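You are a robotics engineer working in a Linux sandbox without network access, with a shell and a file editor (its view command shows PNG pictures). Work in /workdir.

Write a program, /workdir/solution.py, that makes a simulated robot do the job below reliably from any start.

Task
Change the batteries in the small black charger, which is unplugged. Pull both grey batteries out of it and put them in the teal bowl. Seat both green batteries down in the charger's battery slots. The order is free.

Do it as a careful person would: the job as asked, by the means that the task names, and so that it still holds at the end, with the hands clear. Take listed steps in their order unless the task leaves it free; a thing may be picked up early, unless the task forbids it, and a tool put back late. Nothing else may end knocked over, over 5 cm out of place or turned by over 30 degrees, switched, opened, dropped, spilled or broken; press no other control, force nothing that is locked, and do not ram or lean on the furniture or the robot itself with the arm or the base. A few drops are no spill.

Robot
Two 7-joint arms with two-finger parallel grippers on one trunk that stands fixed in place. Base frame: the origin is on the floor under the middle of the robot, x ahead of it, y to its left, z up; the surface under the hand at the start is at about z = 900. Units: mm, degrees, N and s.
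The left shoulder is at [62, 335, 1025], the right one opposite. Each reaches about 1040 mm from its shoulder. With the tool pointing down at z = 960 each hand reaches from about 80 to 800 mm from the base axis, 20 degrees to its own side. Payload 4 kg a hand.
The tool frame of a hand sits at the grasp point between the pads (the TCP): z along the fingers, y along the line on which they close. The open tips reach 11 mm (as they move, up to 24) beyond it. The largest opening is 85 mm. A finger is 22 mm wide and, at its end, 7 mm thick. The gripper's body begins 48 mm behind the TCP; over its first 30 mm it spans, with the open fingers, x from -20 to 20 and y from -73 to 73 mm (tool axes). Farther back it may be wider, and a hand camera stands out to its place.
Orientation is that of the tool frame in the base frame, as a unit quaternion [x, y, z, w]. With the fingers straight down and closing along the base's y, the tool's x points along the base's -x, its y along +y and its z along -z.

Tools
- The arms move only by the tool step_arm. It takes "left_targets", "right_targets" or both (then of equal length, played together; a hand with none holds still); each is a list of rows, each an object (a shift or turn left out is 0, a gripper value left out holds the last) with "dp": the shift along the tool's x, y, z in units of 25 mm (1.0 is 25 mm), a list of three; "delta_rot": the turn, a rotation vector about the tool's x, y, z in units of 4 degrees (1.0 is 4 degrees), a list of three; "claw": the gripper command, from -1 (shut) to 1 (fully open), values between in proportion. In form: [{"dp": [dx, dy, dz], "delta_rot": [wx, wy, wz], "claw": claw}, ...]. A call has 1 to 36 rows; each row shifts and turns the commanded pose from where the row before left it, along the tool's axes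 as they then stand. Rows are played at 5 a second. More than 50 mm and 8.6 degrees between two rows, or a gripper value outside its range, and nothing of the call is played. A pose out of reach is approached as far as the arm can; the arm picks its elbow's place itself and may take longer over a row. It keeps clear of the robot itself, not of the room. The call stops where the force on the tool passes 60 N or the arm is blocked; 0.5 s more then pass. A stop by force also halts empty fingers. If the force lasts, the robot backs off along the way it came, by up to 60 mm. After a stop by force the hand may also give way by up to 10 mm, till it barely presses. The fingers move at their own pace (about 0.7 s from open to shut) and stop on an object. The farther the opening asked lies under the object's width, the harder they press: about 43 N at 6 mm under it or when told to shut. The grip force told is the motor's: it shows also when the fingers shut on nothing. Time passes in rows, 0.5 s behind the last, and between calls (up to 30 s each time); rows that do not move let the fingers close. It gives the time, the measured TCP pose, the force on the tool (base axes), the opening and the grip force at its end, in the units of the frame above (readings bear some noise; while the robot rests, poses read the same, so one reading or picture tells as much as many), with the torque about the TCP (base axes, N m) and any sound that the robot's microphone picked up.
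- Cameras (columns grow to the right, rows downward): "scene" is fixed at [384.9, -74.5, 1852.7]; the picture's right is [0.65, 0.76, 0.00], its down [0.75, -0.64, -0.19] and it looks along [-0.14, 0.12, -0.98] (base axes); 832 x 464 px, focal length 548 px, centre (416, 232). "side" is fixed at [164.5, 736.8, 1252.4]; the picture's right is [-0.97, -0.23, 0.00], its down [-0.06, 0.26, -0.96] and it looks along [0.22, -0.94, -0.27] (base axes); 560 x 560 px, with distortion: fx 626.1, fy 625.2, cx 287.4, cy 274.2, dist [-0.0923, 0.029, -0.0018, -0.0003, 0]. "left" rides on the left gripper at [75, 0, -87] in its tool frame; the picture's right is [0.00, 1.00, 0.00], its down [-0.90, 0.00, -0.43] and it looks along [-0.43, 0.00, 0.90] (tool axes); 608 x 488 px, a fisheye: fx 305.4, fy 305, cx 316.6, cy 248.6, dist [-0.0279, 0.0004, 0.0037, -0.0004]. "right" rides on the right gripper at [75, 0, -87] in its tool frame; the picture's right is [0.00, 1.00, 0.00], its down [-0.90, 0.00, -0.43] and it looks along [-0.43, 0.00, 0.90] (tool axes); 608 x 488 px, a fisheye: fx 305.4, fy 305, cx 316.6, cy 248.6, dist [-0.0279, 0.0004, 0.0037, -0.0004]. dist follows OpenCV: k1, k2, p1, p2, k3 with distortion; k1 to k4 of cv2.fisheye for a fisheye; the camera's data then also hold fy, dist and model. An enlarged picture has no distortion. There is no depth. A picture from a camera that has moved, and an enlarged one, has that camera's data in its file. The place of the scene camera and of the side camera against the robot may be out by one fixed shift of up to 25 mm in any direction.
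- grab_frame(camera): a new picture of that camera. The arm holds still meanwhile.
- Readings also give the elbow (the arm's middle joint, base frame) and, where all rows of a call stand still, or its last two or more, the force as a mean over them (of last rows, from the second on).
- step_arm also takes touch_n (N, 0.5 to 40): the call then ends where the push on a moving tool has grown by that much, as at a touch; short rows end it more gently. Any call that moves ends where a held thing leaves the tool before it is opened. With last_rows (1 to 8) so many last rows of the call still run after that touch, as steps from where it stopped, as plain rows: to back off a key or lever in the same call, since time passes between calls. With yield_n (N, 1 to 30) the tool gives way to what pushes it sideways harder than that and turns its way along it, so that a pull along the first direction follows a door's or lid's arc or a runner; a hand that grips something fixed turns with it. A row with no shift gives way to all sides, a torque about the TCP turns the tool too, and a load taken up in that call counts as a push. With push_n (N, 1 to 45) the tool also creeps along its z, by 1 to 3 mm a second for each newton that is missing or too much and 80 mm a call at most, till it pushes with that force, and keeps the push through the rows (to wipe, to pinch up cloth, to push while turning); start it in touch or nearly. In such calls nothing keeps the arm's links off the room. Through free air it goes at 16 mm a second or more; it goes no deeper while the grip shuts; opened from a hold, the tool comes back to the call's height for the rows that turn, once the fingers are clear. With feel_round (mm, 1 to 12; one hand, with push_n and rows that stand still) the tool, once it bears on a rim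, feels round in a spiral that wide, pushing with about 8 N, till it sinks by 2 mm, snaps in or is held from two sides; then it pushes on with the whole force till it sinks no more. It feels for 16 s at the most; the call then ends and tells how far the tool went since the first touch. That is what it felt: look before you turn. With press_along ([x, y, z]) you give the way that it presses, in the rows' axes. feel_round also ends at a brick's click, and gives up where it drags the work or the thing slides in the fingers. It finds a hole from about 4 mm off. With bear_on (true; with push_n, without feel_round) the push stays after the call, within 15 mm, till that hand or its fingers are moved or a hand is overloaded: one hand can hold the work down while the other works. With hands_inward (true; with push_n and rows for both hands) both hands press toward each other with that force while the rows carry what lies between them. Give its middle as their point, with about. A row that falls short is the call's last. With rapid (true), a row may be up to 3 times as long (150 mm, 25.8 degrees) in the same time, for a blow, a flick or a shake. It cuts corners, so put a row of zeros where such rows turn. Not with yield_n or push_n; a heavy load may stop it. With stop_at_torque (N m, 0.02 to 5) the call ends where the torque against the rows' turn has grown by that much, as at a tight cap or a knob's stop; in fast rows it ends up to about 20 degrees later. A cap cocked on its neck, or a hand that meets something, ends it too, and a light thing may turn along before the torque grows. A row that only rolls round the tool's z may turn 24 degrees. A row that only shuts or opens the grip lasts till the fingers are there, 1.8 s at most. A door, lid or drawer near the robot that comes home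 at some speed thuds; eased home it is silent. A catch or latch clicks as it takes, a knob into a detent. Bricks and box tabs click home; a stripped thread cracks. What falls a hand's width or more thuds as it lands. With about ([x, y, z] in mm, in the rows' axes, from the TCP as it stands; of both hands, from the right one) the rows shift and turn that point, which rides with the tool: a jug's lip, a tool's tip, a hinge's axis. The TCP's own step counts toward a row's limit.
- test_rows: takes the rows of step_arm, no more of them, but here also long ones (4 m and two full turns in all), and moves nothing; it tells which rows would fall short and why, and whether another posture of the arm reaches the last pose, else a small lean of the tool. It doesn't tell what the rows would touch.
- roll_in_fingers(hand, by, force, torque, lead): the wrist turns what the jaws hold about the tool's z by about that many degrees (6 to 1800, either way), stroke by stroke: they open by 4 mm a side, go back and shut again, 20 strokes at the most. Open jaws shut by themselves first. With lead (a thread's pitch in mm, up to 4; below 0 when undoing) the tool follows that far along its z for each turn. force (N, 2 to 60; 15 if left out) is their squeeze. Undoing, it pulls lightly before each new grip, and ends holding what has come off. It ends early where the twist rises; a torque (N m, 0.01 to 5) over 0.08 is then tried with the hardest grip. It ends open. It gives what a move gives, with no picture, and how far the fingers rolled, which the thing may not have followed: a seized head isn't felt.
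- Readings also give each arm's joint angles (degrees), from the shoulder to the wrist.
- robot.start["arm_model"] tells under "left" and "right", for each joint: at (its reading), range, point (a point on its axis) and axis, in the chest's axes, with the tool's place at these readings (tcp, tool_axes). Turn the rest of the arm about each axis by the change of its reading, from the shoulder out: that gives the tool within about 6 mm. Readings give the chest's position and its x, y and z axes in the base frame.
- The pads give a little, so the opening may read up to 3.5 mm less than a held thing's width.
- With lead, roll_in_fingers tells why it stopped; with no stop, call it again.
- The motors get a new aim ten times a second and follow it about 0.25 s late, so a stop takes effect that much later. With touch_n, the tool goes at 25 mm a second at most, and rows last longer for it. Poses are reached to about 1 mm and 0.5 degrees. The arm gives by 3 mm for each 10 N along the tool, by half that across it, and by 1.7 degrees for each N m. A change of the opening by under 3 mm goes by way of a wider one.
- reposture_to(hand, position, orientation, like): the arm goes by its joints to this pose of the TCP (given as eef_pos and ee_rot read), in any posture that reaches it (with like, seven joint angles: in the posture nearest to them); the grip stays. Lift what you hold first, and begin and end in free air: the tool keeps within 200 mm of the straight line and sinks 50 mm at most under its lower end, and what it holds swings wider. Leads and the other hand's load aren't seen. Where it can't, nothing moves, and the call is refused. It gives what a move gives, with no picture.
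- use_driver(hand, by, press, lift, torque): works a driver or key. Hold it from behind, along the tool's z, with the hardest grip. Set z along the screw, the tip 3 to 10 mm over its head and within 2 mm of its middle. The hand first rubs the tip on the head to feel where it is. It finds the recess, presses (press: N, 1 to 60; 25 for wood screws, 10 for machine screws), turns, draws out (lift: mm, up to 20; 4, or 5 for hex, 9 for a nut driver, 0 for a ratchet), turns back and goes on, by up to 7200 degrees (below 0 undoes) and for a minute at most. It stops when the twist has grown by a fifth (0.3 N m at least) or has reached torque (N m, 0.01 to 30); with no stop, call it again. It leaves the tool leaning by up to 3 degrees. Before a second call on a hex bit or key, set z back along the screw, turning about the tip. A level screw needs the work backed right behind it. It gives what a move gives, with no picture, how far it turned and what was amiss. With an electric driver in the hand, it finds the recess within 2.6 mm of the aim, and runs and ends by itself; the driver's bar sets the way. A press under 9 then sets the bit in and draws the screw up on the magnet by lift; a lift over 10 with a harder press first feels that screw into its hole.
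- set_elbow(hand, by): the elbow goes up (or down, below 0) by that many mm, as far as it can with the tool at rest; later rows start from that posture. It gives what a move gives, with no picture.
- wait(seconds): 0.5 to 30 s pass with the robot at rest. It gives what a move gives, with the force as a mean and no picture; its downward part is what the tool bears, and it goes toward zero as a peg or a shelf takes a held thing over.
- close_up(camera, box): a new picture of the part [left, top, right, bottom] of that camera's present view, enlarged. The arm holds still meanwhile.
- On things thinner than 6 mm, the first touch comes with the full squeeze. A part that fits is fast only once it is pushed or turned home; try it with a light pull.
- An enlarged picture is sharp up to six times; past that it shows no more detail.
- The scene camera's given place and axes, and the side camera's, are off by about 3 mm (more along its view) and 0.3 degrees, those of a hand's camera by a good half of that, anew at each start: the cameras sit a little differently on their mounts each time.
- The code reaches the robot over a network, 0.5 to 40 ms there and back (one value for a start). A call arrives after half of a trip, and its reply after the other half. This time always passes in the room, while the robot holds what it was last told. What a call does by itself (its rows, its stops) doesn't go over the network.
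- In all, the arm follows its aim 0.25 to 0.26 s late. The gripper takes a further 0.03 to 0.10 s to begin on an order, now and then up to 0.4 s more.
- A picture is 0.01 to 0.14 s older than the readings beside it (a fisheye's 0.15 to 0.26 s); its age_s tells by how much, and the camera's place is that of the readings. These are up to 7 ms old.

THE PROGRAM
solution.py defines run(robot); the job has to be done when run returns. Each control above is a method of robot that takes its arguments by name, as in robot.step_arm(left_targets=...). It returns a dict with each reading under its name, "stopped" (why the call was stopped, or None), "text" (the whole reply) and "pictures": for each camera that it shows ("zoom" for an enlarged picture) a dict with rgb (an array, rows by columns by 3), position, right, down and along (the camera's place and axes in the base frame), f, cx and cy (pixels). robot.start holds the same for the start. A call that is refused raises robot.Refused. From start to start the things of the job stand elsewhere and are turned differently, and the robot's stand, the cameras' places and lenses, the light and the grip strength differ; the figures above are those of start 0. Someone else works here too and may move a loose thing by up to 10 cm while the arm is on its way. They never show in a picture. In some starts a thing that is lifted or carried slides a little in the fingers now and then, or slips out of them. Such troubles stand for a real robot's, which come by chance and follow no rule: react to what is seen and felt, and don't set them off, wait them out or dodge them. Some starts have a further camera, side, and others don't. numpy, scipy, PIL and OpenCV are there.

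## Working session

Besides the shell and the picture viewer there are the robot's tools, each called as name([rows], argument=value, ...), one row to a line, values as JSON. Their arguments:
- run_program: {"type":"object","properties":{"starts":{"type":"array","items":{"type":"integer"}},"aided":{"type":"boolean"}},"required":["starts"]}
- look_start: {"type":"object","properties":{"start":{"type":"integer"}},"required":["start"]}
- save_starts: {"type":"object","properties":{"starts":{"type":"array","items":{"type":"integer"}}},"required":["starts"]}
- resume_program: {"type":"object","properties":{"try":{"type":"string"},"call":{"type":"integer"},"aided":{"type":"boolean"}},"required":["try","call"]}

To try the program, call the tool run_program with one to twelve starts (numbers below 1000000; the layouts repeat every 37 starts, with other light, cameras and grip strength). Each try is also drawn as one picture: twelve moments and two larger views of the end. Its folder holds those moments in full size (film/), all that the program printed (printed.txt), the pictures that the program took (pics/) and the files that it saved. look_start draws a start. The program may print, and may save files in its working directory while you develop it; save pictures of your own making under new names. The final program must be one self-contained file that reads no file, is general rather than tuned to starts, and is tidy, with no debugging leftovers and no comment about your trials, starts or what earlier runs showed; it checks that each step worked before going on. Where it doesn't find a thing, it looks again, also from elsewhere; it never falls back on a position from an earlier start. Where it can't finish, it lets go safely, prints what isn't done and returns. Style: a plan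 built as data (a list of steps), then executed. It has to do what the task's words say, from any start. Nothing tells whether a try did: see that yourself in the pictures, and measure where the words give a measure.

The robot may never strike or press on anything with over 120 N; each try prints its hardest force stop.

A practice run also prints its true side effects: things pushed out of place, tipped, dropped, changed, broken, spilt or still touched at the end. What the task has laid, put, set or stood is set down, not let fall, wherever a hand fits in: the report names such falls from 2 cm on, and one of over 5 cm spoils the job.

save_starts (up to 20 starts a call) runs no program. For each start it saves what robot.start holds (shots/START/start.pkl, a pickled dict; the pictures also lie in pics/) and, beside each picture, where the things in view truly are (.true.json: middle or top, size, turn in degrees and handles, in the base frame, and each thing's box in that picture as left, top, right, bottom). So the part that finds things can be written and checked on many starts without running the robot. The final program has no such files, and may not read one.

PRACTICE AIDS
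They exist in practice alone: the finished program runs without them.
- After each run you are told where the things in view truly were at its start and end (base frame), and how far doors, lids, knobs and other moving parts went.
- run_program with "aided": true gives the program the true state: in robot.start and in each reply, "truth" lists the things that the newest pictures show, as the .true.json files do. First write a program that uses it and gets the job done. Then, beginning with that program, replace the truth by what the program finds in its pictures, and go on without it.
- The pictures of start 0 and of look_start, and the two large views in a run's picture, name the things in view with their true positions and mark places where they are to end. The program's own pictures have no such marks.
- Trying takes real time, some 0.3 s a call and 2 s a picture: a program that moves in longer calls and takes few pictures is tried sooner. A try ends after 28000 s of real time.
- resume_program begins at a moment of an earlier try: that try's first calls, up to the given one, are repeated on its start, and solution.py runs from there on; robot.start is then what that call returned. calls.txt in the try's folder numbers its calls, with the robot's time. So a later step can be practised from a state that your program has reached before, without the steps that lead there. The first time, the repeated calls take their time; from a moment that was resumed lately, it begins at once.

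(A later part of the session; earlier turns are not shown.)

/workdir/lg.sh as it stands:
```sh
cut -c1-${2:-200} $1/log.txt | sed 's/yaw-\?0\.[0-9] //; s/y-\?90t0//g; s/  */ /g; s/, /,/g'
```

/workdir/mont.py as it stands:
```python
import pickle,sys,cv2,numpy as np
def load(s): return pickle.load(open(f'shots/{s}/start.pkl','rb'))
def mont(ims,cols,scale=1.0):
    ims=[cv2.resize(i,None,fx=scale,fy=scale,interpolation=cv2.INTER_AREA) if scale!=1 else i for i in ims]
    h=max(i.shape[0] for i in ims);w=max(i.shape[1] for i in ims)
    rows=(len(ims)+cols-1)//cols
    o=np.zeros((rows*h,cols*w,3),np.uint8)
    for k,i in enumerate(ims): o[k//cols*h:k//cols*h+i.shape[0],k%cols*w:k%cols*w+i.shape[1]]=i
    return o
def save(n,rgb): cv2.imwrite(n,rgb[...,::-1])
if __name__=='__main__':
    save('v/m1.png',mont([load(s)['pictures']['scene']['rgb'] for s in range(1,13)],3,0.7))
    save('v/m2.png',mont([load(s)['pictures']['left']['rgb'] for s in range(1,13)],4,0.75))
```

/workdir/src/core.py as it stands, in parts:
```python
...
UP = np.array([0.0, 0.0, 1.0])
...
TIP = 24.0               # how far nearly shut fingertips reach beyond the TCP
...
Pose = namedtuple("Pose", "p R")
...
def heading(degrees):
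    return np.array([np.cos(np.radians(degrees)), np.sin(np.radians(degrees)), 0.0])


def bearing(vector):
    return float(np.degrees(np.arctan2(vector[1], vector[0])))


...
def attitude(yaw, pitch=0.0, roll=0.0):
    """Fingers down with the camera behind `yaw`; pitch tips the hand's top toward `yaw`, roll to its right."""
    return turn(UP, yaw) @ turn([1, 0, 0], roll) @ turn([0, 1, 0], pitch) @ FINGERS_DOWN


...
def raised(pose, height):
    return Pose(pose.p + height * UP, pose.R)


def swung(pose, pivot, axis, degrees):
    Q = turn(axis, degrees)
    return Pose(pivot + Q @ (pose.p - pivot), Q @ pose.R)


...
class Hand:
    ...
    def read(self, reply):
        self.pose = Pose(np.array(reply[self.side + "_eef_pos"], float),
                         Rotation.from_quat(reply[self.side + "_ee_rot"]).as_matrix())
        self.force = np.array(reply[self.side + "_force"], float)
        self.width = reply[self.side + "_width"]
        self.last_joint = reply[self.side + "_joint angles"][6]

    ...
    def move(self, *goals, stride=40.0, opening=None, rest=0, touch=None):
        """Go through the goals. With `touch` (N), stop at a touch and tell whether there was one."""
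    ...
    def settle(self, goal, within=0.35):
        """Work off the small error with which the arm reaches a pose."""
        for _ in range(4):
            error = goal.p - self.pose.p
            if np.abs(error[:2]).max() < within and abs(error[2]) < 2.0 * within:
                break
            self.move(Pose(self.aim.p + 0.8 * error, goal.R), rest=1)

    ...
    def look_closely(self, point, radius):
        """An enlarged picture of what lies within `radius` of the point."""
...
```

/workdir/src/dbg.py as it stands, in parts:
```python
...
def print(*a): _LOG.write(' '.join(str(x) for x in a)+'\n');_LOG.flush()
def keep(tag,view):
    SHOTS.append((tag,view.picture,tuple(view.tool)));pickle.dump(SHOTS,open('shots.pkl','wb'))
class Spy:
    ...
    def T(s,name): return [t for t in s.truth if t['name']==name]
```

```bash
cd /workdir && sh lg.sh runs/010_start0
```

```text
 #1 t1.8 l n5 [267.9,290.1,1130.2] yaw35.2 lean[-0.1 -0.1] F[0.4,0.2,0.0] w85.4 | Sl0.9 Sr0.9 bw(340,-133,921)y-40t0 ch(580,30,916) gr(342,225,907) gr(456,219,907) sp(587,18,932
 #2 t3.7 r n7 [588.7,16.5,1021.7] lean[6.9 0.1] F[1.1,0.8,-0.2] w15.5 
 #3 t4.8 r n3 [586.4,16.2,968.5] lean[ 7. -0.] F[0.7,-0.4,0.3] w15.5 
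 #4 t5.8 r n2 [587.1,15.6,966.7] lean[ 7. -0.] F[0.1,0.6,0.2] w15.5 
 #5 t6.7 r n2 [587.0,15.5,968.1] lean[ 7. -0.] F[-0.2,0.6,0.4] w15.5 
DOWN
 #6 t9.6 r n12 [586.2,15.0,952.4] lean[ 6.9 -0. ] F[0.6,1.1,1.1] w15.5 TOUCH 
 #7 t11.1 r n4 [586.1,15.0,952.4] lean[ 6.9 -0. ] F[-0.5,-0.1,0.2] w13.7 | Sr1.0 ch(580,29,916) sp(586,17,932) sp(586,41,932)
 #8 t12.4 r n4 [586.7,15.5,952.1] lean[ 6.9 -0.1] F[-1.1,-1.0,4.0] w13.7 | ch(581,30,916) sp(587,18,932) sp(587,42,932)
 #9 t13.9 r n5 [586.9,14.7,953.0] lean[10.4 -0.2] F[0.7,0.1,4.7] w13.7 | sp(587,18,933)y90t3
 #10 t15.5 r n5 [587.0,13.5,953.7] lean[13.8 -0.3] F[0.9,0.8,4.7] w13.7 | sp(587,18,934)y90t7
 #11 t17.0 r n5 [586.9,11.8,954.6] lean[17.4 -0.3] F[-0.3,0.9,3.6] w13.7 | sp(587,18,935)y90t10
 #12 t18.6 r n5 [587.1,10.4,955.3] lean[21. -0.3] F[-0.1,0.8,3.9] w13.7 | sp(587,18,936)y90t14
 #13 t20.1 r n5 [587.0,8.9,955.9] lean[24.4 -0.6] F[-0.5,-0.4,4.8] w13.7 | Sr0.7 sp(587,17,937)y90t17
 #14 t22.0 r n7 [586.4,8.2,956.4] lean[24.4 -0.4] F[-0.2,1.5,0.8] w13.7 | Sr0.4 ch(580,29,916) sp(587,16,938)y90t17 sp(587,41,932)
 #15 t23.9 r n7 [585.9,7.9,960.1] lean[24.2 -0.3] F[-0.5,-0.1,0.0] w13.7 | Sr0.0 sp(586,16,942)y90t17 sp(586,41,932)
 #16 t25.9 r n7 [586.0,7.8,964.4] lean[24.2 -0.3] F[-0.2,0.5,0.4] w13.7 | sp(586,16,946)y90t17
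 #17 t27.8 r n7 [586.6,8.3,967.7] lean[24.2 -0.3] F[0.1,-0.1,0.3] w13.7 | sp(587,17,949)y90t17
 #18 t29.3 r n5 [585.9,8.9,1004.1] lean[24.4 -0.3] F[-0.2,0.4,-0.4] w13.7 | sp(586,17,985)y90t17
 #20 t31.9 r n10 [339.8,-143.1,953.4] lean[ 0. -0.] F[-0.4,0.1,0.5] w13.7 | sp(340,-143,933)y90t7
 #21 t35.2 r n16 [340.3,-144.3,931.3] lean[ 0.1 -0. ] F[0.8,0.6,-0.4] w13.7 TOUCH | sp(340,-144,911)y90t7
 #22 t37.1 r n4 [340.3,-144.3,931.3] lean[ 0.1 -0. ] F[-0.4,0.0,-0.3] w20.6 | sp(340,-147,911)y90t15
 #23 t38.3 r n3 [339.3,-145.5,1010.4] lean[ 0.1 -0.1] F[0.4,-0.8,0.1] w20.6 
 #24 t40.6 r n8 [586.9,40.2,1021.9] lean[ 5. -0.2] F[-0.6,0.7,-0.1] w16.3 
 #25 t41.8 r n3 [586.7,38.8,966.6] lean[4.9 0. ] F[0.1,-0.4,0.6] w16.3 
 #26 t42.7 r n2 [586.6,38.8,969.2] lean[ 5. -0.1] F[-0.2,0.0,-0.9] w16.3 
 #27 t43.6 r n2 [587.4,39.7,967.7] lean[4.9 0. ] F[0.7,0.1,0.1] w16.3 
 #28 t44.5 r n2 [587.4,39.7,967.9] lean[ 4.9 -0.1] F[-0.5,-0.1,-1.0] w16.3 
 #29 t45.5 r n2 [586.7,38.6,969.3] lean[ 4.9 -0.1] F[0.0,0.3,0.0] w16.3 
DOWN
 #30 t48.4 r n12 [587.0,38.5,949.3] lean[ 4.9 -0.1] F[-0.3,0.0,2.5] w16.3 
 #31 t50.1 r n4 [587.0,38.4,949.2] lean[ 4.9 -0.1] F[0.3,-0.3,1.7] w14.0 | Sl1.0 ch(580,28,916) sp(586,40,931)y90t1
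 #32 t51.5 r n4 [586.9,38.4,949.2] lean[ 4.9 -0.2] F[-0.5,-1.2,7.0] w14.0 
 #33 t53.0 r n5 [587.0,39.5,950.0] lean[ 1.7 -0.1] F[-0.2,-0.7,7.6] w14.0 | sp(586,40,932)y90t3
 #34 t54.5 r n5 [587.2,40.4,951.0] lean[-1.6 -0.2] F[-0.7,-0.7,5.5] w13.8 | sp(586,40,933)y90t6
 #35 t56.1 r n5 [586.9,41.7,951.6] lean[-5.3 -0.1] F[-1.2,0.2,4.8] w13.8 | sp(586,40,934)y90t10
 #36 t57.6 r n5 [587.2,43.5,952.7] lean[-8.8 -0.2] F[0.2,-0.6,4.4] w13.8 | ch(580,29,916) sp(587,41,935)y90t13
 #37 t59.1 r n5 [586.6,44.6,953.4] lean[-11.1 -1.8] F[-0.9,0.6,5.4] w13.8 | sp(587,41,936)y89t16
 #38 t61.0 r n7 [586.6,44.5,953.5] lean[-11.2 -1.7] F[0.4,0.4,0.7] w13.8 | ch(581,29,916) sp(587,41,936)y90t16
 #39 t63.0 r n7 [586.6,44.4,957.6] lean[-11.1 -1.8] F[-0.1,-1.2,-0.4] w13.8 | Sl0.0 ch(580,28,916)y-89t0 sp(586,41,940)y90t16
 #40 t64.9 r n7 [586.2,44.6,961.6] lean[-11.1 -2.5] F[0.4,-0.1,0.5] w13.8 | sp(586,41,944)y90t16
 #41 t66.8 r n7 [586.5,45.3,965.6] lean[-11.1 -2.5] F[0.0,-0.1,-0.5] w13.8 | sp(587,42,948)y90t16
 #42 t68.4 r n5 [586.2,45.9,1000.5] lean[-9.2 -4.9] F[-0.1,-0.6,0.6] w13.8 | sp(587,43,983)y89t14
 #44 t71.1 r n10 [338.9,-120.1,955.8] lean[-0.1 -0. ] F[0.1,1.3,0.6] w13.8 | sp(338,-120,938)y90t5
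 #45 t74.8 r n16 [339.4,-121.0,928.8] lean[-0.2 -0.1] F[-1.0,-0.3,0.7] w13.8 TOUCH | sp(339,-121,911)y90t5
 #46 t76.3 r n4 [339.4,-121.0,928.8] lean[-0.2 -0.1] F[-0.3,-0.9,-0.3] w20.1 | sp(339,-124,911)y90t15 sp(340,-151,911)y90t15
 #47 t77.5 r n3 [340.5,-120.0,1009.7] lean[-0.1 -0.2] F[0.0,0.3,-0.3] w20.1 
 #48 t79.3 r n6 [271.1,-291.3,1131.2] yaw-35.2 lean[0.1 0.1] F[0.1,-0.7,0.3] w20.1 
 #49 t83.9 l n20 [454.9,218.6,1037.3] yaw-179.9 lean[-0. 0.1] F[0.5,0.9,-0.3] w28.7 | Sl0.0 Sr0.0 ch(580,28,916)y-89t0
 #50 t85.2 l n4 [456.0,218.5,941.2] yaw-180.0 lean[0. 0.1] F[0.2,0.6,-0.4] w28.7 
 #51 t86.2 l n2 [455.5,219.1,942.2] yaw-180.0 lean[-0.1 -0. ] F[-0.3,-0.4,-0.8] w28.7 
 #52 t87.1 l n2 [455.5,219.0,942.1] yaw-180.0 lean[ 0. -0.] F[0.2,-0.6,0.5] w28.7 
 #53 t88.0 l n2 [455.5,219.0,942.1] yaw-180.0 lean[-0.1 -0. ] F[-0.1,0.3,-1.0] w28.7 
 #54 t89.0 l n2 [455.5,219.0,942.1] yaw-180.0 lean[-0.1 -0. ] F[-0.6,-0.9,0.0] w28.7 
 #55 t90.7 l n6 [455.2,218.7,926.3] yaw-180.0 lean[ 0. -0.] F[0.1,-1.2,-0.2] w28.7 
 #56 t92.4 l n4 [455.2,218.7,926.4] yaw-180.0 lean[ 0. -0.] F[0.4,0.5,0.5] w14.0 | gr(456,219,907)y90t1
 #57 t93.6 l n3 [455.8,219.2,1016.1] yaw-180.0 lean[ 0. -0.] F[-0.7,-0.1,-0.6] w14.0 | gr(457,219,997)y90t1
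 #58 t99.5 l n27 [584.7,27.7,1020.5] lean[ 0. -0.1] F[-0.4,0.4,-0.2] w14.0 | gr(584,28,1001)y-90t1
RESUME 58
grip [ 0.7 0.3 19.5]
 #59 t100.6 l n3 [583.3,39.5,970.6] lean[ 0.2 -0.1] F[-0.3,0.7,0.0] w14.0 | gr(582,40,951)y-89t1
 #60 t101.6 l n2 [585.6,39.7,969.2] lean[ 0.2 -0.1] F[-0.4,0.4,0.3] w14.0 | gr(585,40,950)y-89t1
 #61 t102.5 l n2 [585.5,39.8,970.2] lean[ 0.2 -0.1] F[1.3,0.1,-0.5] w14.0 | gr(585,40,951)y-89t1
 #62 t104.7 l n12 [585.1,40.1,958.1] lean[0.2 0. ] F[0.3,-0.3,1.3] w14.0 TOUCH | gr(584,40,938)y-89t1
 #63 t105.7 l n2 [584.3,39.0,958.9] lean[ 0.2 -0.1] F[0.5,0.9,-1.2] w14.0 | gr(583,39,939)y-89t1
 #64 t107.2 l n4 [584.8,39.4,959.1] lean[ 0.2 -0.1] F[-0.7,-0.2,-0.3] w17.3 | gr(584,38,935)y-91t18
 #65 t108.7 l n5 [585.6,39.5,976.9] lean[ 0.1 -0.1] F[0.6,0.3,-0.1] w17.3 
 #67 t109.9 l n3 [585.3,39.0,967.9] yaw1.1 lean[-0.2 -0.1] F[-0.4,-0.2,0.0] w6.9 
 #68 t110.8 l n2 [585.2,40.5,967.9] yaw1.1 lean[-0.2 -0.1] F[0.0,-0.2,0.5] w6.9 
 #69 t111.8 l n2 [584.5,39.6,967.9] yaw1.1 lean[-0.2 -0.1] F[-0.3,-0.2,0.1] w6.9 
 #70 t112.7 l n2 [583.7,40.3,968.2] yaw1.1 lean[-0.2 -0.1] F[-0.4,0.8,-0.1] w6.9 
 #71 t113.6 l n2 [585.1,40.5,968.2] yaw1.1 lean[-0.2 -0.1] F[0.2,0.2,-0.1] w6.9 
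 #72 t114.8 l n3 [585.6,40.2,966.1] yaw1.1 lean[-0.3 -0.1] F[0.2,-1.4,2.4] w6.9 | gr(585,38,935)y-91t17
 #73 t115.9 l n3 [585.6,39.5,965.3] yaw1.1 lean[-0.3 -0.2] F[0.9,-1.0,5.5] w6.9 | gr(584,38,935)y-91t18
 #74 t117.0 l n3 [586.1,38.8,964.6] yaw1.1 lean[-0.5 -0.2] F[0.4,-1.1,9.9] w7.4 | gr(585,38,935)y-92t22
 #75 t118.1 l n3 [586.3,38.3,964.2] yaw1.1 lean[-0.6 -0.3] F[0.6,-1.4,12.0] w8.0 | gr(585,38,935)y-93t26
 #76 t119.3 l n3 [586.3,38.5,964.0] yaw1.1 lean[-0.7 -0.4] F[1.0,-0.6,16.6] w8.0 
 #77 t120.4 l n3 [586.4,38.4,963.8] yaw1.1 lean[-0.7 -0.5] F[0.7,0.3,19.1] w8.3 | gr(585,38,934)y-93t27
```

```bash
cd /workdir && python -c "
from mont import *
S=pickle.load(open('runs/010_start0/shots.pkl','rb'));S9=pickle.load(open('runs/009_start0/shots.pkl','rb'))
print([s[0] for s in S],[s[0] for s in S9])
save('v/a.png',mont([s[1]['rgb'] for s in S]+[S9[i][1]['rgb'] for i in (1,8,9)],3,0.85))"
```

```text
['held', 'held', 'released'] ['held', 'held', 'held', 'seated', 'held', 'seated', 'held', 'seated', 'held', 'seated', 'held', 'seated', 'held', 'seated']
```

View /workdir/v/a.png

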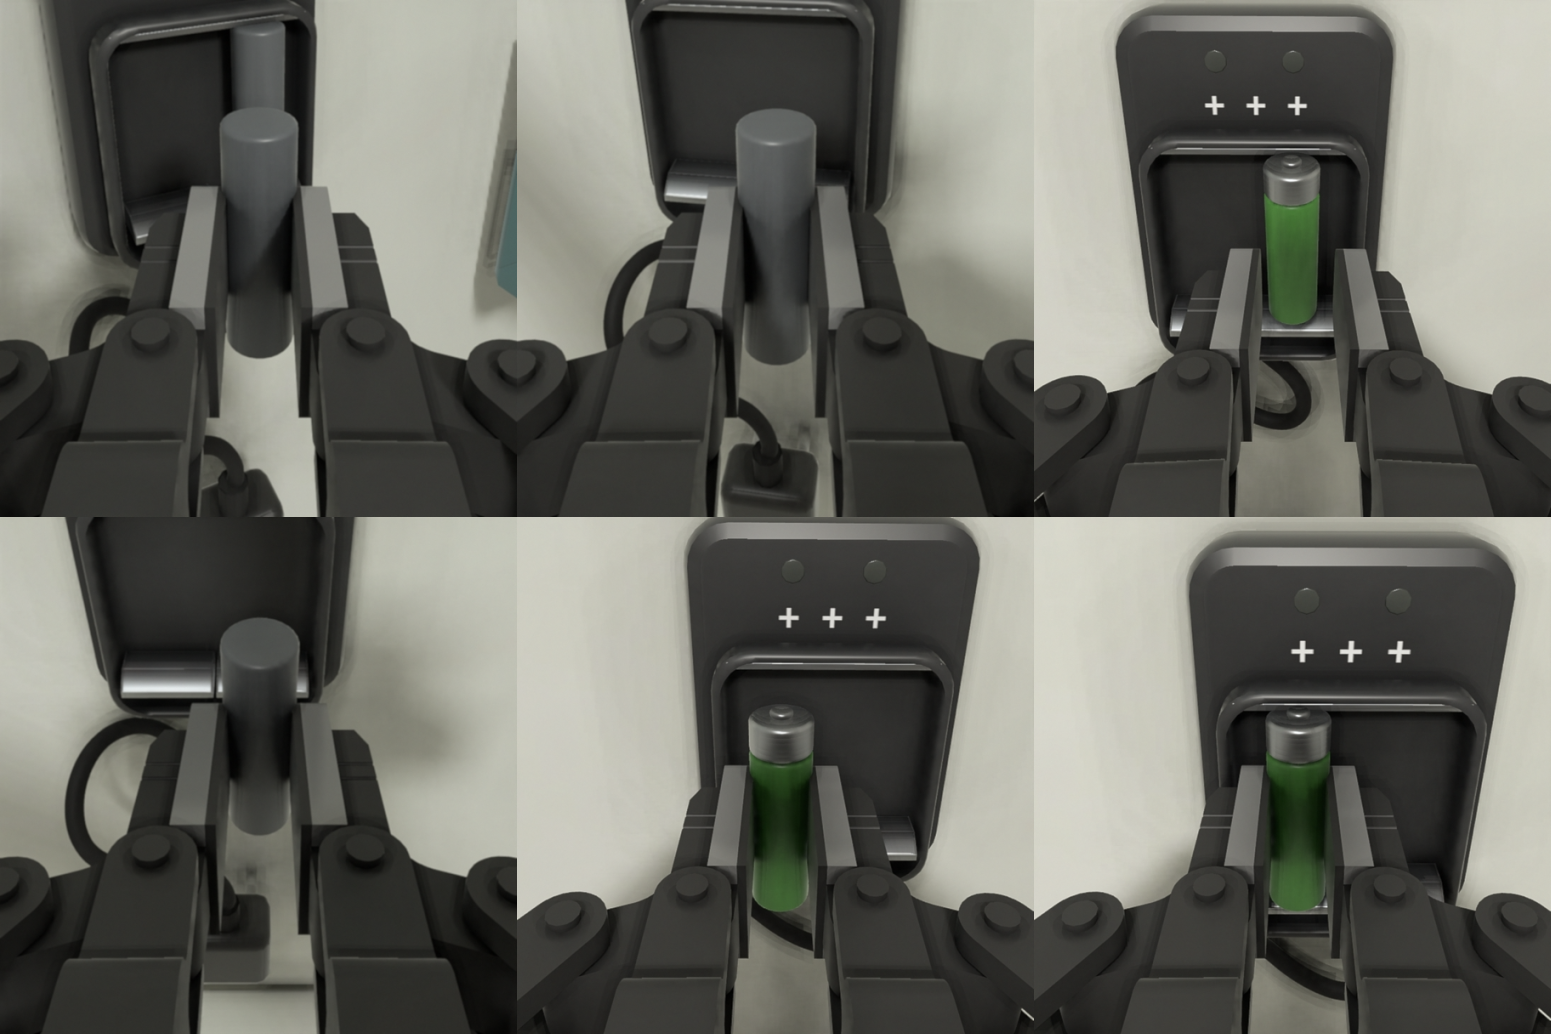

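```bash
cd /workdir && cat > body.py <<'EOF'
def run(robot):
    robot=Spy(robot)
    L=Hand.__new__(Hand);L.robot=robot;L.side='left';L.mount=np.zeros(6);L.read(robot.start);L.aim=L.pose
    L.move(raised(L.pose,30))
    robot.start=robot.grab_frame(camera='left');L=Hand(robot,'left')
    B=np.array([587,35,931.])
    print(robot.T('rechargeable battery'))
    L.move(Pose(B+[0,0,90],attitude(0)),opening=85)
    for yaw,pitch in((90,-35),):
        R=attitude(yaw,pitch)
        L.move(Pose(B+[0,30,40],R),rest=2)
        keep('side',L.look_closely(B,40))
        keep('side',L.look_closely(B+[-25,5,0],16))
        keep('side',L.look_closely(B+[25,5,0],16))
EOF
cat src/core.py src/dbg.py body.py > solution.py
```

```text
(no output)
```

resume_program(try="010_start0", call=77, aided=true)

```text
start 0: the program crashed; ended at 121 s after 1 calls; force stops 0; side effects: none; picture: runs/011_start0/film.png
truly, at the start (base frame, mm): spent battery middle [587.0, 18.0, 932.0], turned 90.0 degrees; teal baby bowl middle [340.0, -133.0, 921.0], turned -40.0 degrees; spent battery middle [587.0, 42.0, 932.0], turned 90.0 degrees; rechargeable battery middle [342.0, 225.0, 907.0], turned 90.0 degrees; battery charger bay top [587.0, 30.0, 921.0], turned -90.0 degrees; rechargeable battery middle [456.0, 219.0, 907.0], turned 90.0 degrees; empty drink can middle [400.0, -270.0, 957.0], turned 90.0 degrees; battery charger right contact spring middle [615.0, 17.0, 928.0], slid to 0.9 (shut 0.0, open 4.0); battery charger middle [580.0, 30.0, 916.0], turned -90.0 degrees; battery charger left contact spring middle [615.0, 43.0, 928.0], slid to 0.9 (shut 0.0, open 4.0); can crusher lever middle [588.0, -450.0, 1153.0], turned to 50.0 degrees (shut -8.0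, open 50.0); battery charger cord middle [674.0, 14.0, 922.0]; iron heat dial middle [640.0, 285.0, 979.0], turned to 0.0 degrees (shut 0.0, open 270.0); iron middle [640.0, 300.0, 976.0], turned -90.0 degrees; battery charger plug middle [760.0, 30.0, 921.0], turned -90.0 degrees; dog unit drawer middle [491.0, -321.0, 756.0], slid to 0.0 (shut 0.0, open 400.0)
truly, at the end (base frame, mm): spent battery middle [341.0, -151.0, 911.0], turned 90.0 degrees; teal baby bowl middle [340.0, -133.0, 921.0], turned -40.0 degrees; spent battery middle [339.0, -123.0, 911.0], turned 90.0 degrees; rechargeable battery middle [342.0, 225.0, 907.0], turned 90.0 degrees; battery charger bay top [584.0, 31.0, 921.0], turned -90.0 degrees; rechargeable battery middle [582.0, 40.0, 935.0], turned -92.0 degrees; battery charger left contact spring middle [611.0, 44.0, 928.0], slid to -0.0 (shut 0.0, open 4.0); battery charger right contact spring middle [611.0, 18.0, 928.0], slid to -0.0 (shut 0.0, open 4.0); battery charger middle [578.0, 31.0, 916.0], turned -90.0 degrees; battery charger cord middle [672.0, 15.0, 922.0]; battery charger plug middle [760.0, 30.0, 921.0], turned -89.0 degrees; empty drink can middle [400.0, -270.0, 957.0], turned 90.0 degrees; iron heat dial middle [640.0, 285.0, 979.0], turned to 0.0 degrees (shut 0.0, open 270.0); iron middle [640.0, 300.0, 976.0], turned -90.0 degrees; nappy unit top drawer middle [492.0, 254.0, 758.0], slid to 0.0 (shut 0.0, open 400.0); can crusher lever middle [588.0, -450.0, 1153.0], turned to 50.0 degrees (shut -8.0, open 50.0)
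truly, parts that move: battery charger right contact spring slides from 0 (shut) to 4 (open) mm: 0.9 at the start, -0 to 1 on the way, -0 at the end; battery charger left contact spring slides from 0 (shut) to 4 (open) mm: 0.9 at the start, -0 to 1 on the way, -0 at the end; can crusher lever turns from -8 (shut) to 50 (open) degrees: 50 at the start, 50 to 50 on the way, 50 at the end; iron heat dial turns from 0 (shut) to 270 (open) degrees: 0 at the start, 0 to 0 on the way, 0 at the end; dog unit drawer slides from 0 (shut) to 400 (open) mm: 0 at the start, 0 to 0 on the way, 0 at the end; nappy unit top drawer slides from 0 (shut) to 400 (open) mm: 0 at the start, 0 to 0 on the way, 0 at the end; nappy unit second drawer slides from 0 (shut) to 400 (open) mm: 0 at the start, 0 to 0 on the way, 0 at the end
Traceback (most recent call last):
  File "solution.py", line 308, in run
    L.move(raised(L.pose,30))
    ~~~~~~^^^^^^^^^^^^^^^^^^^
  File "solution.py", line 243, in move
    raise Setback(f"the {self.side} hand did not arrive ({stop})")
<run_path>.Setback: the left hand did not arrive (None)
```

```bash
cd /workdir && cat >> src/dbg.py <<'EOF'
def resumed(robot,side,lift=0):
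    h=Hand.__new__(Hand);h.robot=robot;h.side=side;h.mount=np.zeros(6);h.read(robot.start);h.aim=h.pose
    if lift:
        try: h.move(raised(h.pose,lift),rest=2)
        except Setback: pass
    robot.start=robot.grab_frame(camera=side);return Hand(robot,side)
EOF
cat > body.py <<'EOF'
def run(robot):
    robot=Spy(robot)
    L=resumed(robot,'left',40)
    B=np.array([587,35,931.])
    print(robot.T('rechargeable battery'))
    L.move(Pose(B+[0,0,90],attitude(0)),opening=85)
    for yaw,pitch in((90,-25),):
        R=attitude(yaw,pitch)
        L.move(Pose(B+[0,10,55],R),rest=2)
        keep('side',L.look_closely(B,40))
        keep('side',L.look_closely(B+[-25,5,0],16))
        keep('side',L.look_closely(B+[25,5,0],16))
EOF
cat src/core.py src/dbg.py body.py > solution.py
```

```text
(no output)
```

resume_program(try="010_start0", call=77, aided=true)

```text
start 0: the program crashed; ended at 121 s after 2 calls; force stops 0; side effects: none; picture: runs/012_start0/film.png
truly, at the start (base frame, mm): spent battery middle [587.0, 18.0, 932.0], turned 90.0 degrees; teal baby bowl middle [340.0, -133.0, 921.0], turned -40.0 degrees; spent battery middle [587.0, 42.0, 932.0], turned 90.0 degrees; rechargeable battery middle [342.0, 225.0, 907.0], turned 90.0 degrees; battery charger bay top [587.0, 30.0, 921.0], turned -90.0 degrees; rechargeable battery middle [456.0, 219.0, 907.0], turned 90.0 degrees; empty drink can middle [400.0, -270.0, 957.0], turned 90.0 degrees; battery charger right contact spring middle [615.0, 17.0, 928.0], slid to 0.9 (shut 0.0, open 4.0); battery charger middle [580.0, 30.0, 916.0], turned -90.0 degrees; battery charger left contact spring middle [615.0, 43.0, 928.0], slid to 0.9 (shut 0.0, open 4.0); can crusher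 lever middle [588.0, -450.0, 1153.0], turned to 50.0 degrees (shut -8.0, open 50.0); battery charger cord middle [674.0, 14.0, 922.0]; iron heat dial middle [640.0, 285.0, 979.0], turned to 0.0 degrees (shut 0.0, open 270.0); iron middle [640.0, 300.0, 976.0], turned -90.0 degrees; battery charger plug middle [760.0, 30.0, 921.0], turned -90.0 degrees; dog unit drawer middle [491.0, -321.0, 756.0], slid to 0.0 (shut 0.0, open 400.0)
truly, at the end (base frame, mm): spent battery middle [341.0, -151.0, 911.0], turned 90.0 degrees; teal baby bowl middle [340.0, -133.0, 921.0], turned -40.0 degrees; spent battery middle [339.0, -123.0, 911.0], turned 90.0 degrees; rechargeable battery middle [342.0, 225.0, 907.0], turned 90.0 degrees; battery charger bay top [585.0, 31.0, 921.0], turned -90.0 degrees; rechargeable battery middle [583.0, 40.0, 935.0], turned -92.0 degrees; battery charger left contact spring middle [611.0, 44.0, 928.0], slid to -0.0 (shut 0.0, open 4.0); battery charger right contact spring middle [611.0, 18.0, 928.0], slid to -0.0 (shut 0.0, open 4.0); battery charger middle [578.0, 31.0, 916.0], turned -90.0 degrees; battery charger cord middle [673.0, 14.0, 922.0]; battery charger plug middle [760.0, 30.0, 921.0], turned -89.0 degrees; empty drink can middle [400.0, -270.0, 957.0], turned 90.0 degrees; iron heat dial middle [640.0, 285.0, 979.0], turned to 0.0 degrees (shut 0.0, open 270.0); iron middle [640.0, 300.0, 976.0], turned -90.0 degrees; nappy unit top drawer middle [492.0, 254.0, 758.0], slid to 0.0 (shut 0.0, open 400.0); can crusher lever middle [588.0, -450.0, 1153.0], turned to 50.0 degrees (shut -8.0, open 50.0)
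truly, parts that move: battery charger right contact spring slides from 0 (shut) to 4 (open) mm: 0.9 at the start, -0 to 0.9 on the way, -0 at the end; battery charger left contact spring slides from 0 (shut) to 4 (open) mm: 0.9 at the start, -0 to 0.9 on the way, -0 at the end; can crusher lever turns from -8 (shut) to 50 (open) degrees: 50 at the start, 50 to 50 on the way, 50 at the end; iron heat dial turns from 0 (shut) to 270 (open) degrees: 0 at the start, 0 to 0 on the way, 0 at the end; dog unit drawer slides from 0 (shut) to 400 (open) mm: 0 at the start, 0 to 0 on the way, 0 at the end; nappy unit top drawer slides from 0 (shut) to 400 (open) mm: 0 at the start, 0 to 0 on the way, 0 at the end
Traceback (most recent call last):
  File "solution.py", line 313, in run
    L=resumed(robot,'left',40)
  File "solution.py", line 310, in resumed
    robot.start=robot.grab_frame(camera=side);return Hand(robot,side)
                                                     ~~~~^^^^^^^^^^^^
  File "solution.py", line 151, in __init__
    self.read(robot.start)
    ~~~~~~~~~^^^^^^^^^^^^^
  File "solution.py", line 159, in read
    self.pose = Pose(np.array(reply[self.side + "_eef_pos"], float),
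                              ~~~~~^^^^^^^^^^^^^^^^^^^^^^^^
KeyError: 'left_eef_pos'
```

```bash
cd /workdir && sh lg.sh runs/012_start0 600; python -c "
from mont import *
S=pickle.load(open('runs/012_start0/shots.pkl','rb'))
save('v/a.png',mont([np.clip(255*(s[1]['rgb']/255.)**0.6,0,255).astype(np.uint8) for s in S],3,0.85))"
```

```text
 #1 t121.2 l n4 [585.6,40.0,989.6] yaw1.3 lean[-0.1 -0.2] F[-1.0,1.5,-0.4] w6.7 | Sl0.0 Sr0.0 bw(340,-133,921)y-40t0 ch(578,31,916) gr(342,225,907) gr(583,40,935)y-92t17 sp(339,-123,911)y90t15 sp(341,-151,911)y90t15Traceback (most recent call last):
  File "<string>", line 3, in <module>
    S=pickle.load(open('runs/012_start0/shots.pkl','rb'))
                  ~~~~^^^^^^^^^^^^^^^^^^^^^^^^^^^^^^^^^^
FileNotFoundError: [Errno 2] No such file or directory: 'runs/012_start0/shots.pkl'
```

View /workdir/v/a.png

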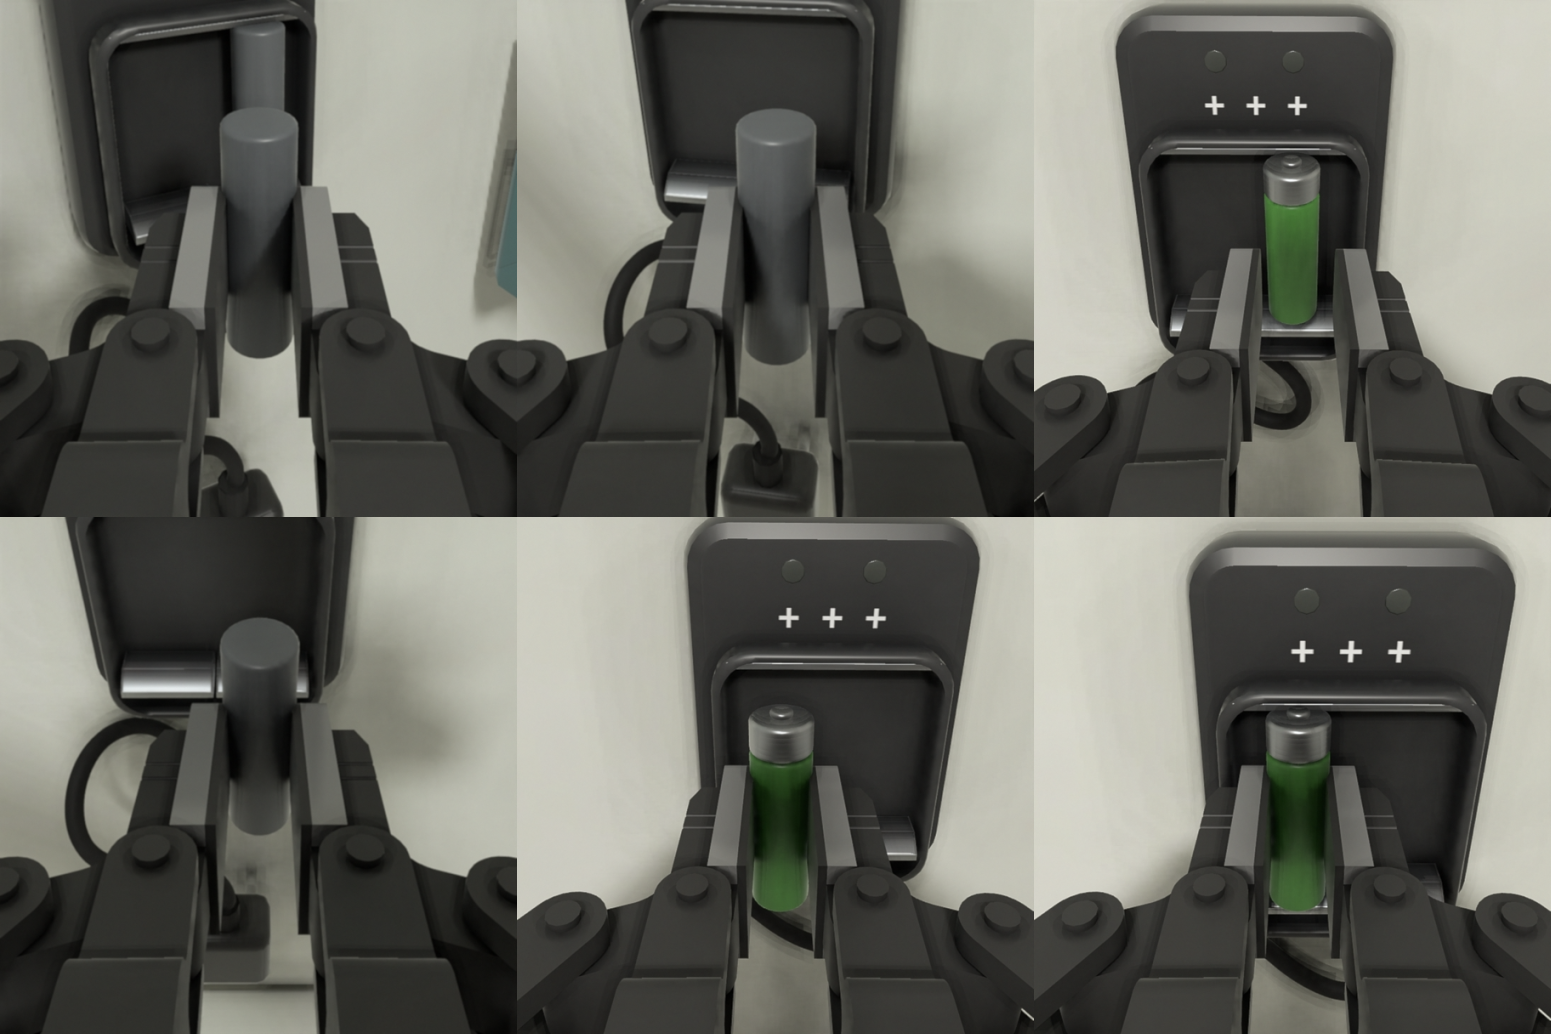

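```bash
cd /workdir && python - <<'EOF'
s=open('src/dbg.py').read()
s=s.replace("robot.start=robot.grab_frame(camera=side);return","robot.start={**(robot.last if lift else robot.start),'pictures':robot.grab_frame(camera=side)['pictures']};return")
open('src/dbg.py','w').write(s)
EOF
cat src/core.py src/dbg.py body.py > solution.py
cat > shw.py <<'EOF'
import sys
from mont import *
S=pickle.load(open(sys.argv[1]+'/shots.pkl','rb'))
idx=[int(i) for i in sys.argv[2].split(',')] if len(sys.argv)>2 and sys.argv[2]!='all' else range(len(S))
cols=int(sys.argv[3]) if len(sys.argv)>3 else 3;sc=float(sys.argv[4]) if len(sys.argv)>4 else .7
g=float(sys.argv[5]) if len(sys.argv)>5 else 1
print([(i,s[0]) for i,s in enumerate(S)])
save('v/a.png',mont([np.clip(255*(S[i][1]['rgb']/255.)**g,0,255).astype(np.uint8) for i in idx],cols,sc))
EOF
```

```text
(no output)
```

resume_program(try="010_start0", call=77, aided=true)

```text
start 0: the program ran to its end; ended at 126 s after 7 calls; force stops 0; side effects: none; picture: runs/013_start0/film.png
truly, at the start (base frame, mm): spent battery middle [587.0, 18.0, 932.0], turned 90.0 degrees; teal baby bowl middle [340.0, -133.0, 921.0], turned -40.0 degrees; spent battery middle [587.0, 42.0, 932.0], turned 90.0 degrees; rechargeable battery middle [342.0, 225.0, 907.0], turned 90.0 degrees; battery charger bay top [587.0, 30.0, 921.0], turned -90.0 degrees; rechargeable battery middle [456.0, 219.0, 907.0], turned 90.0 degrees; empty drink can middle [400.0, -270.0, 957.0], turned 90.0 degrees; battery charger right contact spring middle [615.0, 17.0, 928.0], slid to 0.9 (shut 0.0, open 4.0); battery charger middle [580.0, 30.0, 916.0], turned -90.0 degrees; battery charger left contact spring middle [615.0, 43.0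, 928.0], slid to 0.9 (shut 0.0, open 4.0); can crusher lever middle [588.0, -450.0, 1153.0], turned to 50.0 degrees (shut -8.0, open 50.0); battery charger cord middle [674.0, 14.0, 922.0]; iron heat dial middle [640.0, 285.0, 979.0], turned to 0.0 degrees (shut 0.0, open 270.0); iron middle [640.0, 300.0, 976.0], turned -90.0 degrees; battery charger plug middle [760.0, 30.0, 921.0], turned -90.0 degrees; dog unit drawer middle [491.0, -321.0, 756.0], slid to 0.0 (shut 0.0, open 400.0)
truly, at the end (base frame, mm): spent battery middle [341.0, -151.0, 911.0], turned 90.0 degrees; teal baby bowl middle [340.0, -133.0, 921.0], turned -40.0 degrees; spent battery middle [339.0, -123.0, 911.0], turned 90.0 degrees; rechargeable battery middle [342.0, 225.0, 907.0], turned 90.0 degrees; battery charger bay top [585.0, 31.0, 921.0], turned -90.0 degrees; rechargeable battery middle [583.0, 40.0, 935.0], turned -92.0 degrees; battery charger left contact spring middle [611.0, 44.0, 928.0], slid to -0.0 (shut 0.0, open 4.0); battery charger right contact spring middle [611.0, 18.0, 928.0], slid to -0.0 (shut 0.0, open 4.0); battery charger middle [578.0, 31.0, 916.0], turned -90.0 degrees; battery charger cord middle [673.0, 14.0, 922.0]; battery charger plug middle [760.0, 30.0, 921.0], turned -89.0 degrees; empty drink can middle [400.0, -270.0, 957.0], turned 90.0 degrees; iron heat dial middle [640.0, 285.0, 979.0], turned to 0.0 degrees (shut 0.0, open 270.0); iron middle [640.0, 300.0, 976.0], turned -90.0 degrees; nappy unit top drawer middle [492.0, 254.0, 758.0], slid to 0.0 (shut 0.0, open 400.0); can crusher lever middle [588.0, -450.0, 1153.0], turned to 50.0 degrees (shut -8.0, open 50.0)
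truly, parts that move: battery charger right contact spring slides from 0 (shut) to 4 (open) mm: 0.9 at the start, -0 to 0.9 on the way, -0 at the end; battery charger left contact spring slides from 0 (shut) to 4 (open) mm: 0.9 at the start, -0 to 0.9 on the way, -0 at the end; can crusher lever turns from -8 (shut) to 50 (open) degrees: 50 at the start, 50 to 50 on the way, 50 at the end; iron heat dial turns from 0 (shut) to 270 (open) degrees: 0 at the start, 0 to 0 on the way, 0 at the end; dog unit drawer slides from 0 (shut) to 400 (open) mm: 0 at the start, 0 to 0 on the way, 0 at the end; nappy unit top drawer slides from 0 (shut) to 400 (open) mm: 0 at the start, 0 to 0 on the way, 0 at the end
```

```bash
cd /workdir && sh lg.sh runs/013_start0 600; python shw.py runs/013_start0 all 3 0.8 0.6
```

```text
 #1 t121.2 l n4 [585.6,40.0,989.6] yaw1.3 lean[-0.1 -0.2] F[-1.0,1.5,-0.4] w6.7 | Sl0.0 Sr0.0 bw(340,-133,921)y-40t0 ch(578,31,916) gr(342,225,907) gr(583,40,935)y-92t17 sp(339,-123,911)y90t15 sp(341,-151,911)y90t15
[{'name': 'rechargeable battery','centre': [342.0,225.0,907.0],'size': [14.0,50.0,14.0],'yaw': 90.0,'tilt': 0,'foot_top_z': [900.0,914.0]},{'name': 'rechargeable battery','centre': [583.0,40.0,935.0],'size': [14.0,50.0,14.0],'yaw': -92.0,'tilt': 17,'foot_top_z': [922.0,947.0]}]
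 #3 t122.5 l n1 [587.7,34.0,1020.3] lean[-0.3 0.3] F[0.7,0.7,0.8] w85.3 
 #4 t126.0 l n15 [587.4,44.8,986.4] yaw89.8 lean[24.8 0.2] F[-0.9,0.6,-0.3] w85.3 
[(0, 'side'), (1, 'side'), (2, 'side')]
```

View /workdir/v/a.png

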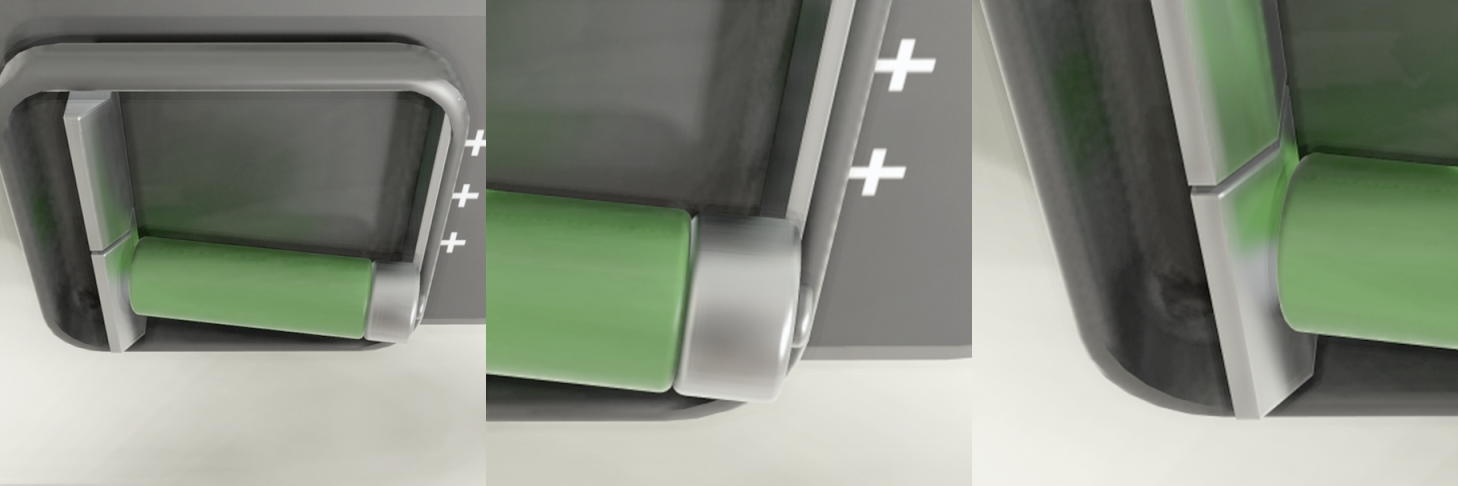

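```bash
cd /workdir && cat > body.py <<'EOF'
def holding(centre,R,grip): return Pose(centre-R@grip,R)
def run(robot):
    robot=Spy(robot)
    L=resumed(robot,'left',1)
    def bay():
        c=robot.T('battery charger')[0];u=heading(c['yaw']+90);p=np.array(c['centre'],float)+7*u;p[2]=931
        return p,u,np.cross(UP,u)
    def green(): return min((np.array(t['centre']) for t in robot.T('rechargeable battery')),key=lambda p:np.linalg.norm(p-L.pose.p))
    def foot(): print('  foot',[t['foot_top_z'] for t in robot.T('rechargeable battery')])
    for g,s in((None,1),(np.array([342,225,907.]),-1)):
        if g is not None:
            grip=np.array([0,0,TIP-4.])
            P=holding(g+[-5,0,0],attitude(180),grip)
            L.move(raised(P,110),opening=28);L.move(raised(P,15),rest=1);L.settle(raised(P,15));L.move(raised(L.aim,-15),stride=5,rest=2);L.grip(0)
            L.move(raised(L.aim,90));B,u,v=bay();L.move(Pose(B+[0,0,90],attitude(0)),rest=2)
        B,u,v=bay();seat=B+12*s*v
        grip=L.pose.R.T@(green()-L.pose.p);print('grip',grip.round(1))
        P=holding(seat,attitude(bearing(u),0,5 if s<0 else 0),grip);piv=seat-25*u-7*UP;ax=np.cross(u,UP)
        T=swung(P,piv,ax,15);T=Pose(T.p+4*u,T.R)
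        L.move(raised(T,14),rest=1);L.settle(raised(T,14),0.6)
        L.move(raised(L.aim,-18),stride=2,touch=3,rest=1);foot()
        L.move(raised(L.pose,0.7),rest=2);foot()
        L.move(Pose(L.aim.p-4*u,L.aim.R),stride=2,rest=2);foot()
        L.move(raised(swung(L.aim,piv,ax,-5),-1.5),stride=2,rest=2);foot()
        L.grip(17);foot();L.move(raised(L.aim,18),stride=6,rest=1);foot()
        keep('released',L.look_closely(L.pose.p+L.pose.R@[10,0,25],55))
        B,u,v=bay();seat=B+12*s*v
        Q=Pose(seat+6*u+(7+TIP+11)*UP,attitude(bearing(u)))
        L.move(Q,opening=6,rest=2);L.settle(Q,0.6)
        for i in range(7): L.move(raised(L.aim,-3),rest=2)
        foot()
        L.move(raised(L.aim,50),rest=2);foot()
        keep('pressed',L.look_closely(B,65))
        L.move(raised(L.aim,50))
EOF
cat src/core.py src/dbg.py body.py > solution.py
```

```text
(no output)
```

resume_program(try="010_start0", call=58, aided=true)

```text
start 0: the program crashed; ended at 123 s after 20 calls; force stops 0; side effects: none; picture: runs/014_start0/film.png
truly, at the start (base frame, mm): spent battery middle [587.0, 18.0, 932.0], turned 90.0 degrees; teal baby bowl middle [340.0, -133.0, 921.0], turned -40.0 degrees; spent battery middle [587.0, 42.0, 932.0], turned 90.0 degrees; rechargeable battery middle [342.0, 225.0, 907.0], turned 90.0 degrees; battery charger bay top [587.0, 30.0, 921.0], turned -90.0 degrees; rechargeable battery middle [456.0, 219.0, 907.0], turned 90.0 degrees; empty drink can middle [400.0, -270.0, 957.0], turned 90.0 degrees; battery charger right contact spring middle [615.0, 17.0, 928.0], slid to 0.9 (shut 0.0, open 4.0); battery charger middle [580.0, 30.0, 916.0], turned -90.0 degrees; battery charger left contact spring middle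 [615.0, 43.0, 928.0], slid to 0.9 (shut 0.0, open 4.0); can crusher lever middle [588.0, -450.0, 1153.0], turned to 50.0 degrees (shut -8.0, open 50.0); battery charger cord middle [674.0, 14.0, 922.0]; iron heat dial middle [640.0, 285.0, 979.0], turned to 0.0 degrees (shut 0.0, open 270.0); iron middle [640.0, 300.0, 976.0], turned -90.0 degrees; battery charger plug middle [760.0, 30.0, 921.0], turned -90.0 degrees; dog unit drawer middle [491.0, -321.0, 756.0], slid to 0.0 (shut 0.0, open 400.0)
truly, at the end (base frame, mm): spent battery middle [341.0, -151.0, 911.0], turned 90.0 degrees; teal baby bowl middle [340.0, -133.0, 921.0], turned -40.0 degrees; spent battery middle [339.0, -123.0, 911.0], turned 90.0 degrees; rechargeable battery middle [342.0, 225.0, 907.0], turned 90.0 degrees; battery charger bay top [587.0, 30.0, 921.0], turned -90.0 degrees; rechargeable battery middle [586.0, 42.0, 931.0], turned -90.0 degrees; battery charger left contact spring middle [615.0, 43.0, 928.0], slid to 1.4 (shut 0.0, open 4.0); battery charger right contact spring middle [613.0, 17.0, 928.0], slid to -0.0 (shut 0.0, open 4.0); battery charger middle [580.0, 31.0, 916.0], turned -90.0 degrees; battery charger cord middle [674.0, 14.0, 922.0]; battery charger plug middle [760.0, 30.0, 921.0], turned -89.0 degrees; empty drink can middle [400.0, -270.0, 957.0], turned 90.0 degrees; iron heat dial middle [640.0, 285.0, 979.0], turned to 0.0 degrees (shut 0.0, open 270.0); iron middle [640.0, 300.0, 976.0], turned -90.0 degrees; nappy unit top drawer middle [492.0, 254.0, 758.0], slid to 0.0 (shut 0.0, open 400.0); can crusher lever middle [588.0, -450.0, 1153.0], turned to 50.0 degrees (shut -8.0, open 50.0)
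truly, parts that move: battery charger right contact spring slides from 0 (shut) to 4 (open) mm: 0.9 at the start, -0 to 1 on the way, -0 at the end; battery charger left contact spring slides from 0 (shut) to 4 (open) mm: 0.9 at the start, -0 to 1.8 on the way, 1.4 at the end; can crusher lever turns from -8 (shut) to 50 (open) degrees: 50 at the start, 50 to 50 on the way, 50 at the end; iron heat dial turns from 0 (shut) to 270 (open) degrees: 0 at the start, 0 to 0 on the way, 0 at the end; dog unit drawer slides from 0 (shut) to 400 (open) mm: 0 at the start, 0 to 0 on the way, 0 at the end; nappy unit top drawer slides from 0 (shut) to 400 (open) mm: 0 at the start, 0 to 0 on the way, 0 at the end; nappy unit second drawer slides from 0 (shut) to 400 (open) mm: 0 at the start, 0 to 0 on the way, 0 at the end
Traceback (most recent call last):
  File "solution.py", line 342, in run
    L.move(raised(L.aim,50),rest=2);foot()
    ~~~~~~^^^^^^^^^^^^^^^^^^^^^^^^^
  File "solution.py", line 243, in move
    raise Setback(f"the {self.side} hand did not arrive ({stop})")
<run_path>.Setback: the left hand did not arrive (stopped in row 3 (left hand): the held thing left the tool; the commanded pose is now the measured one)
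```

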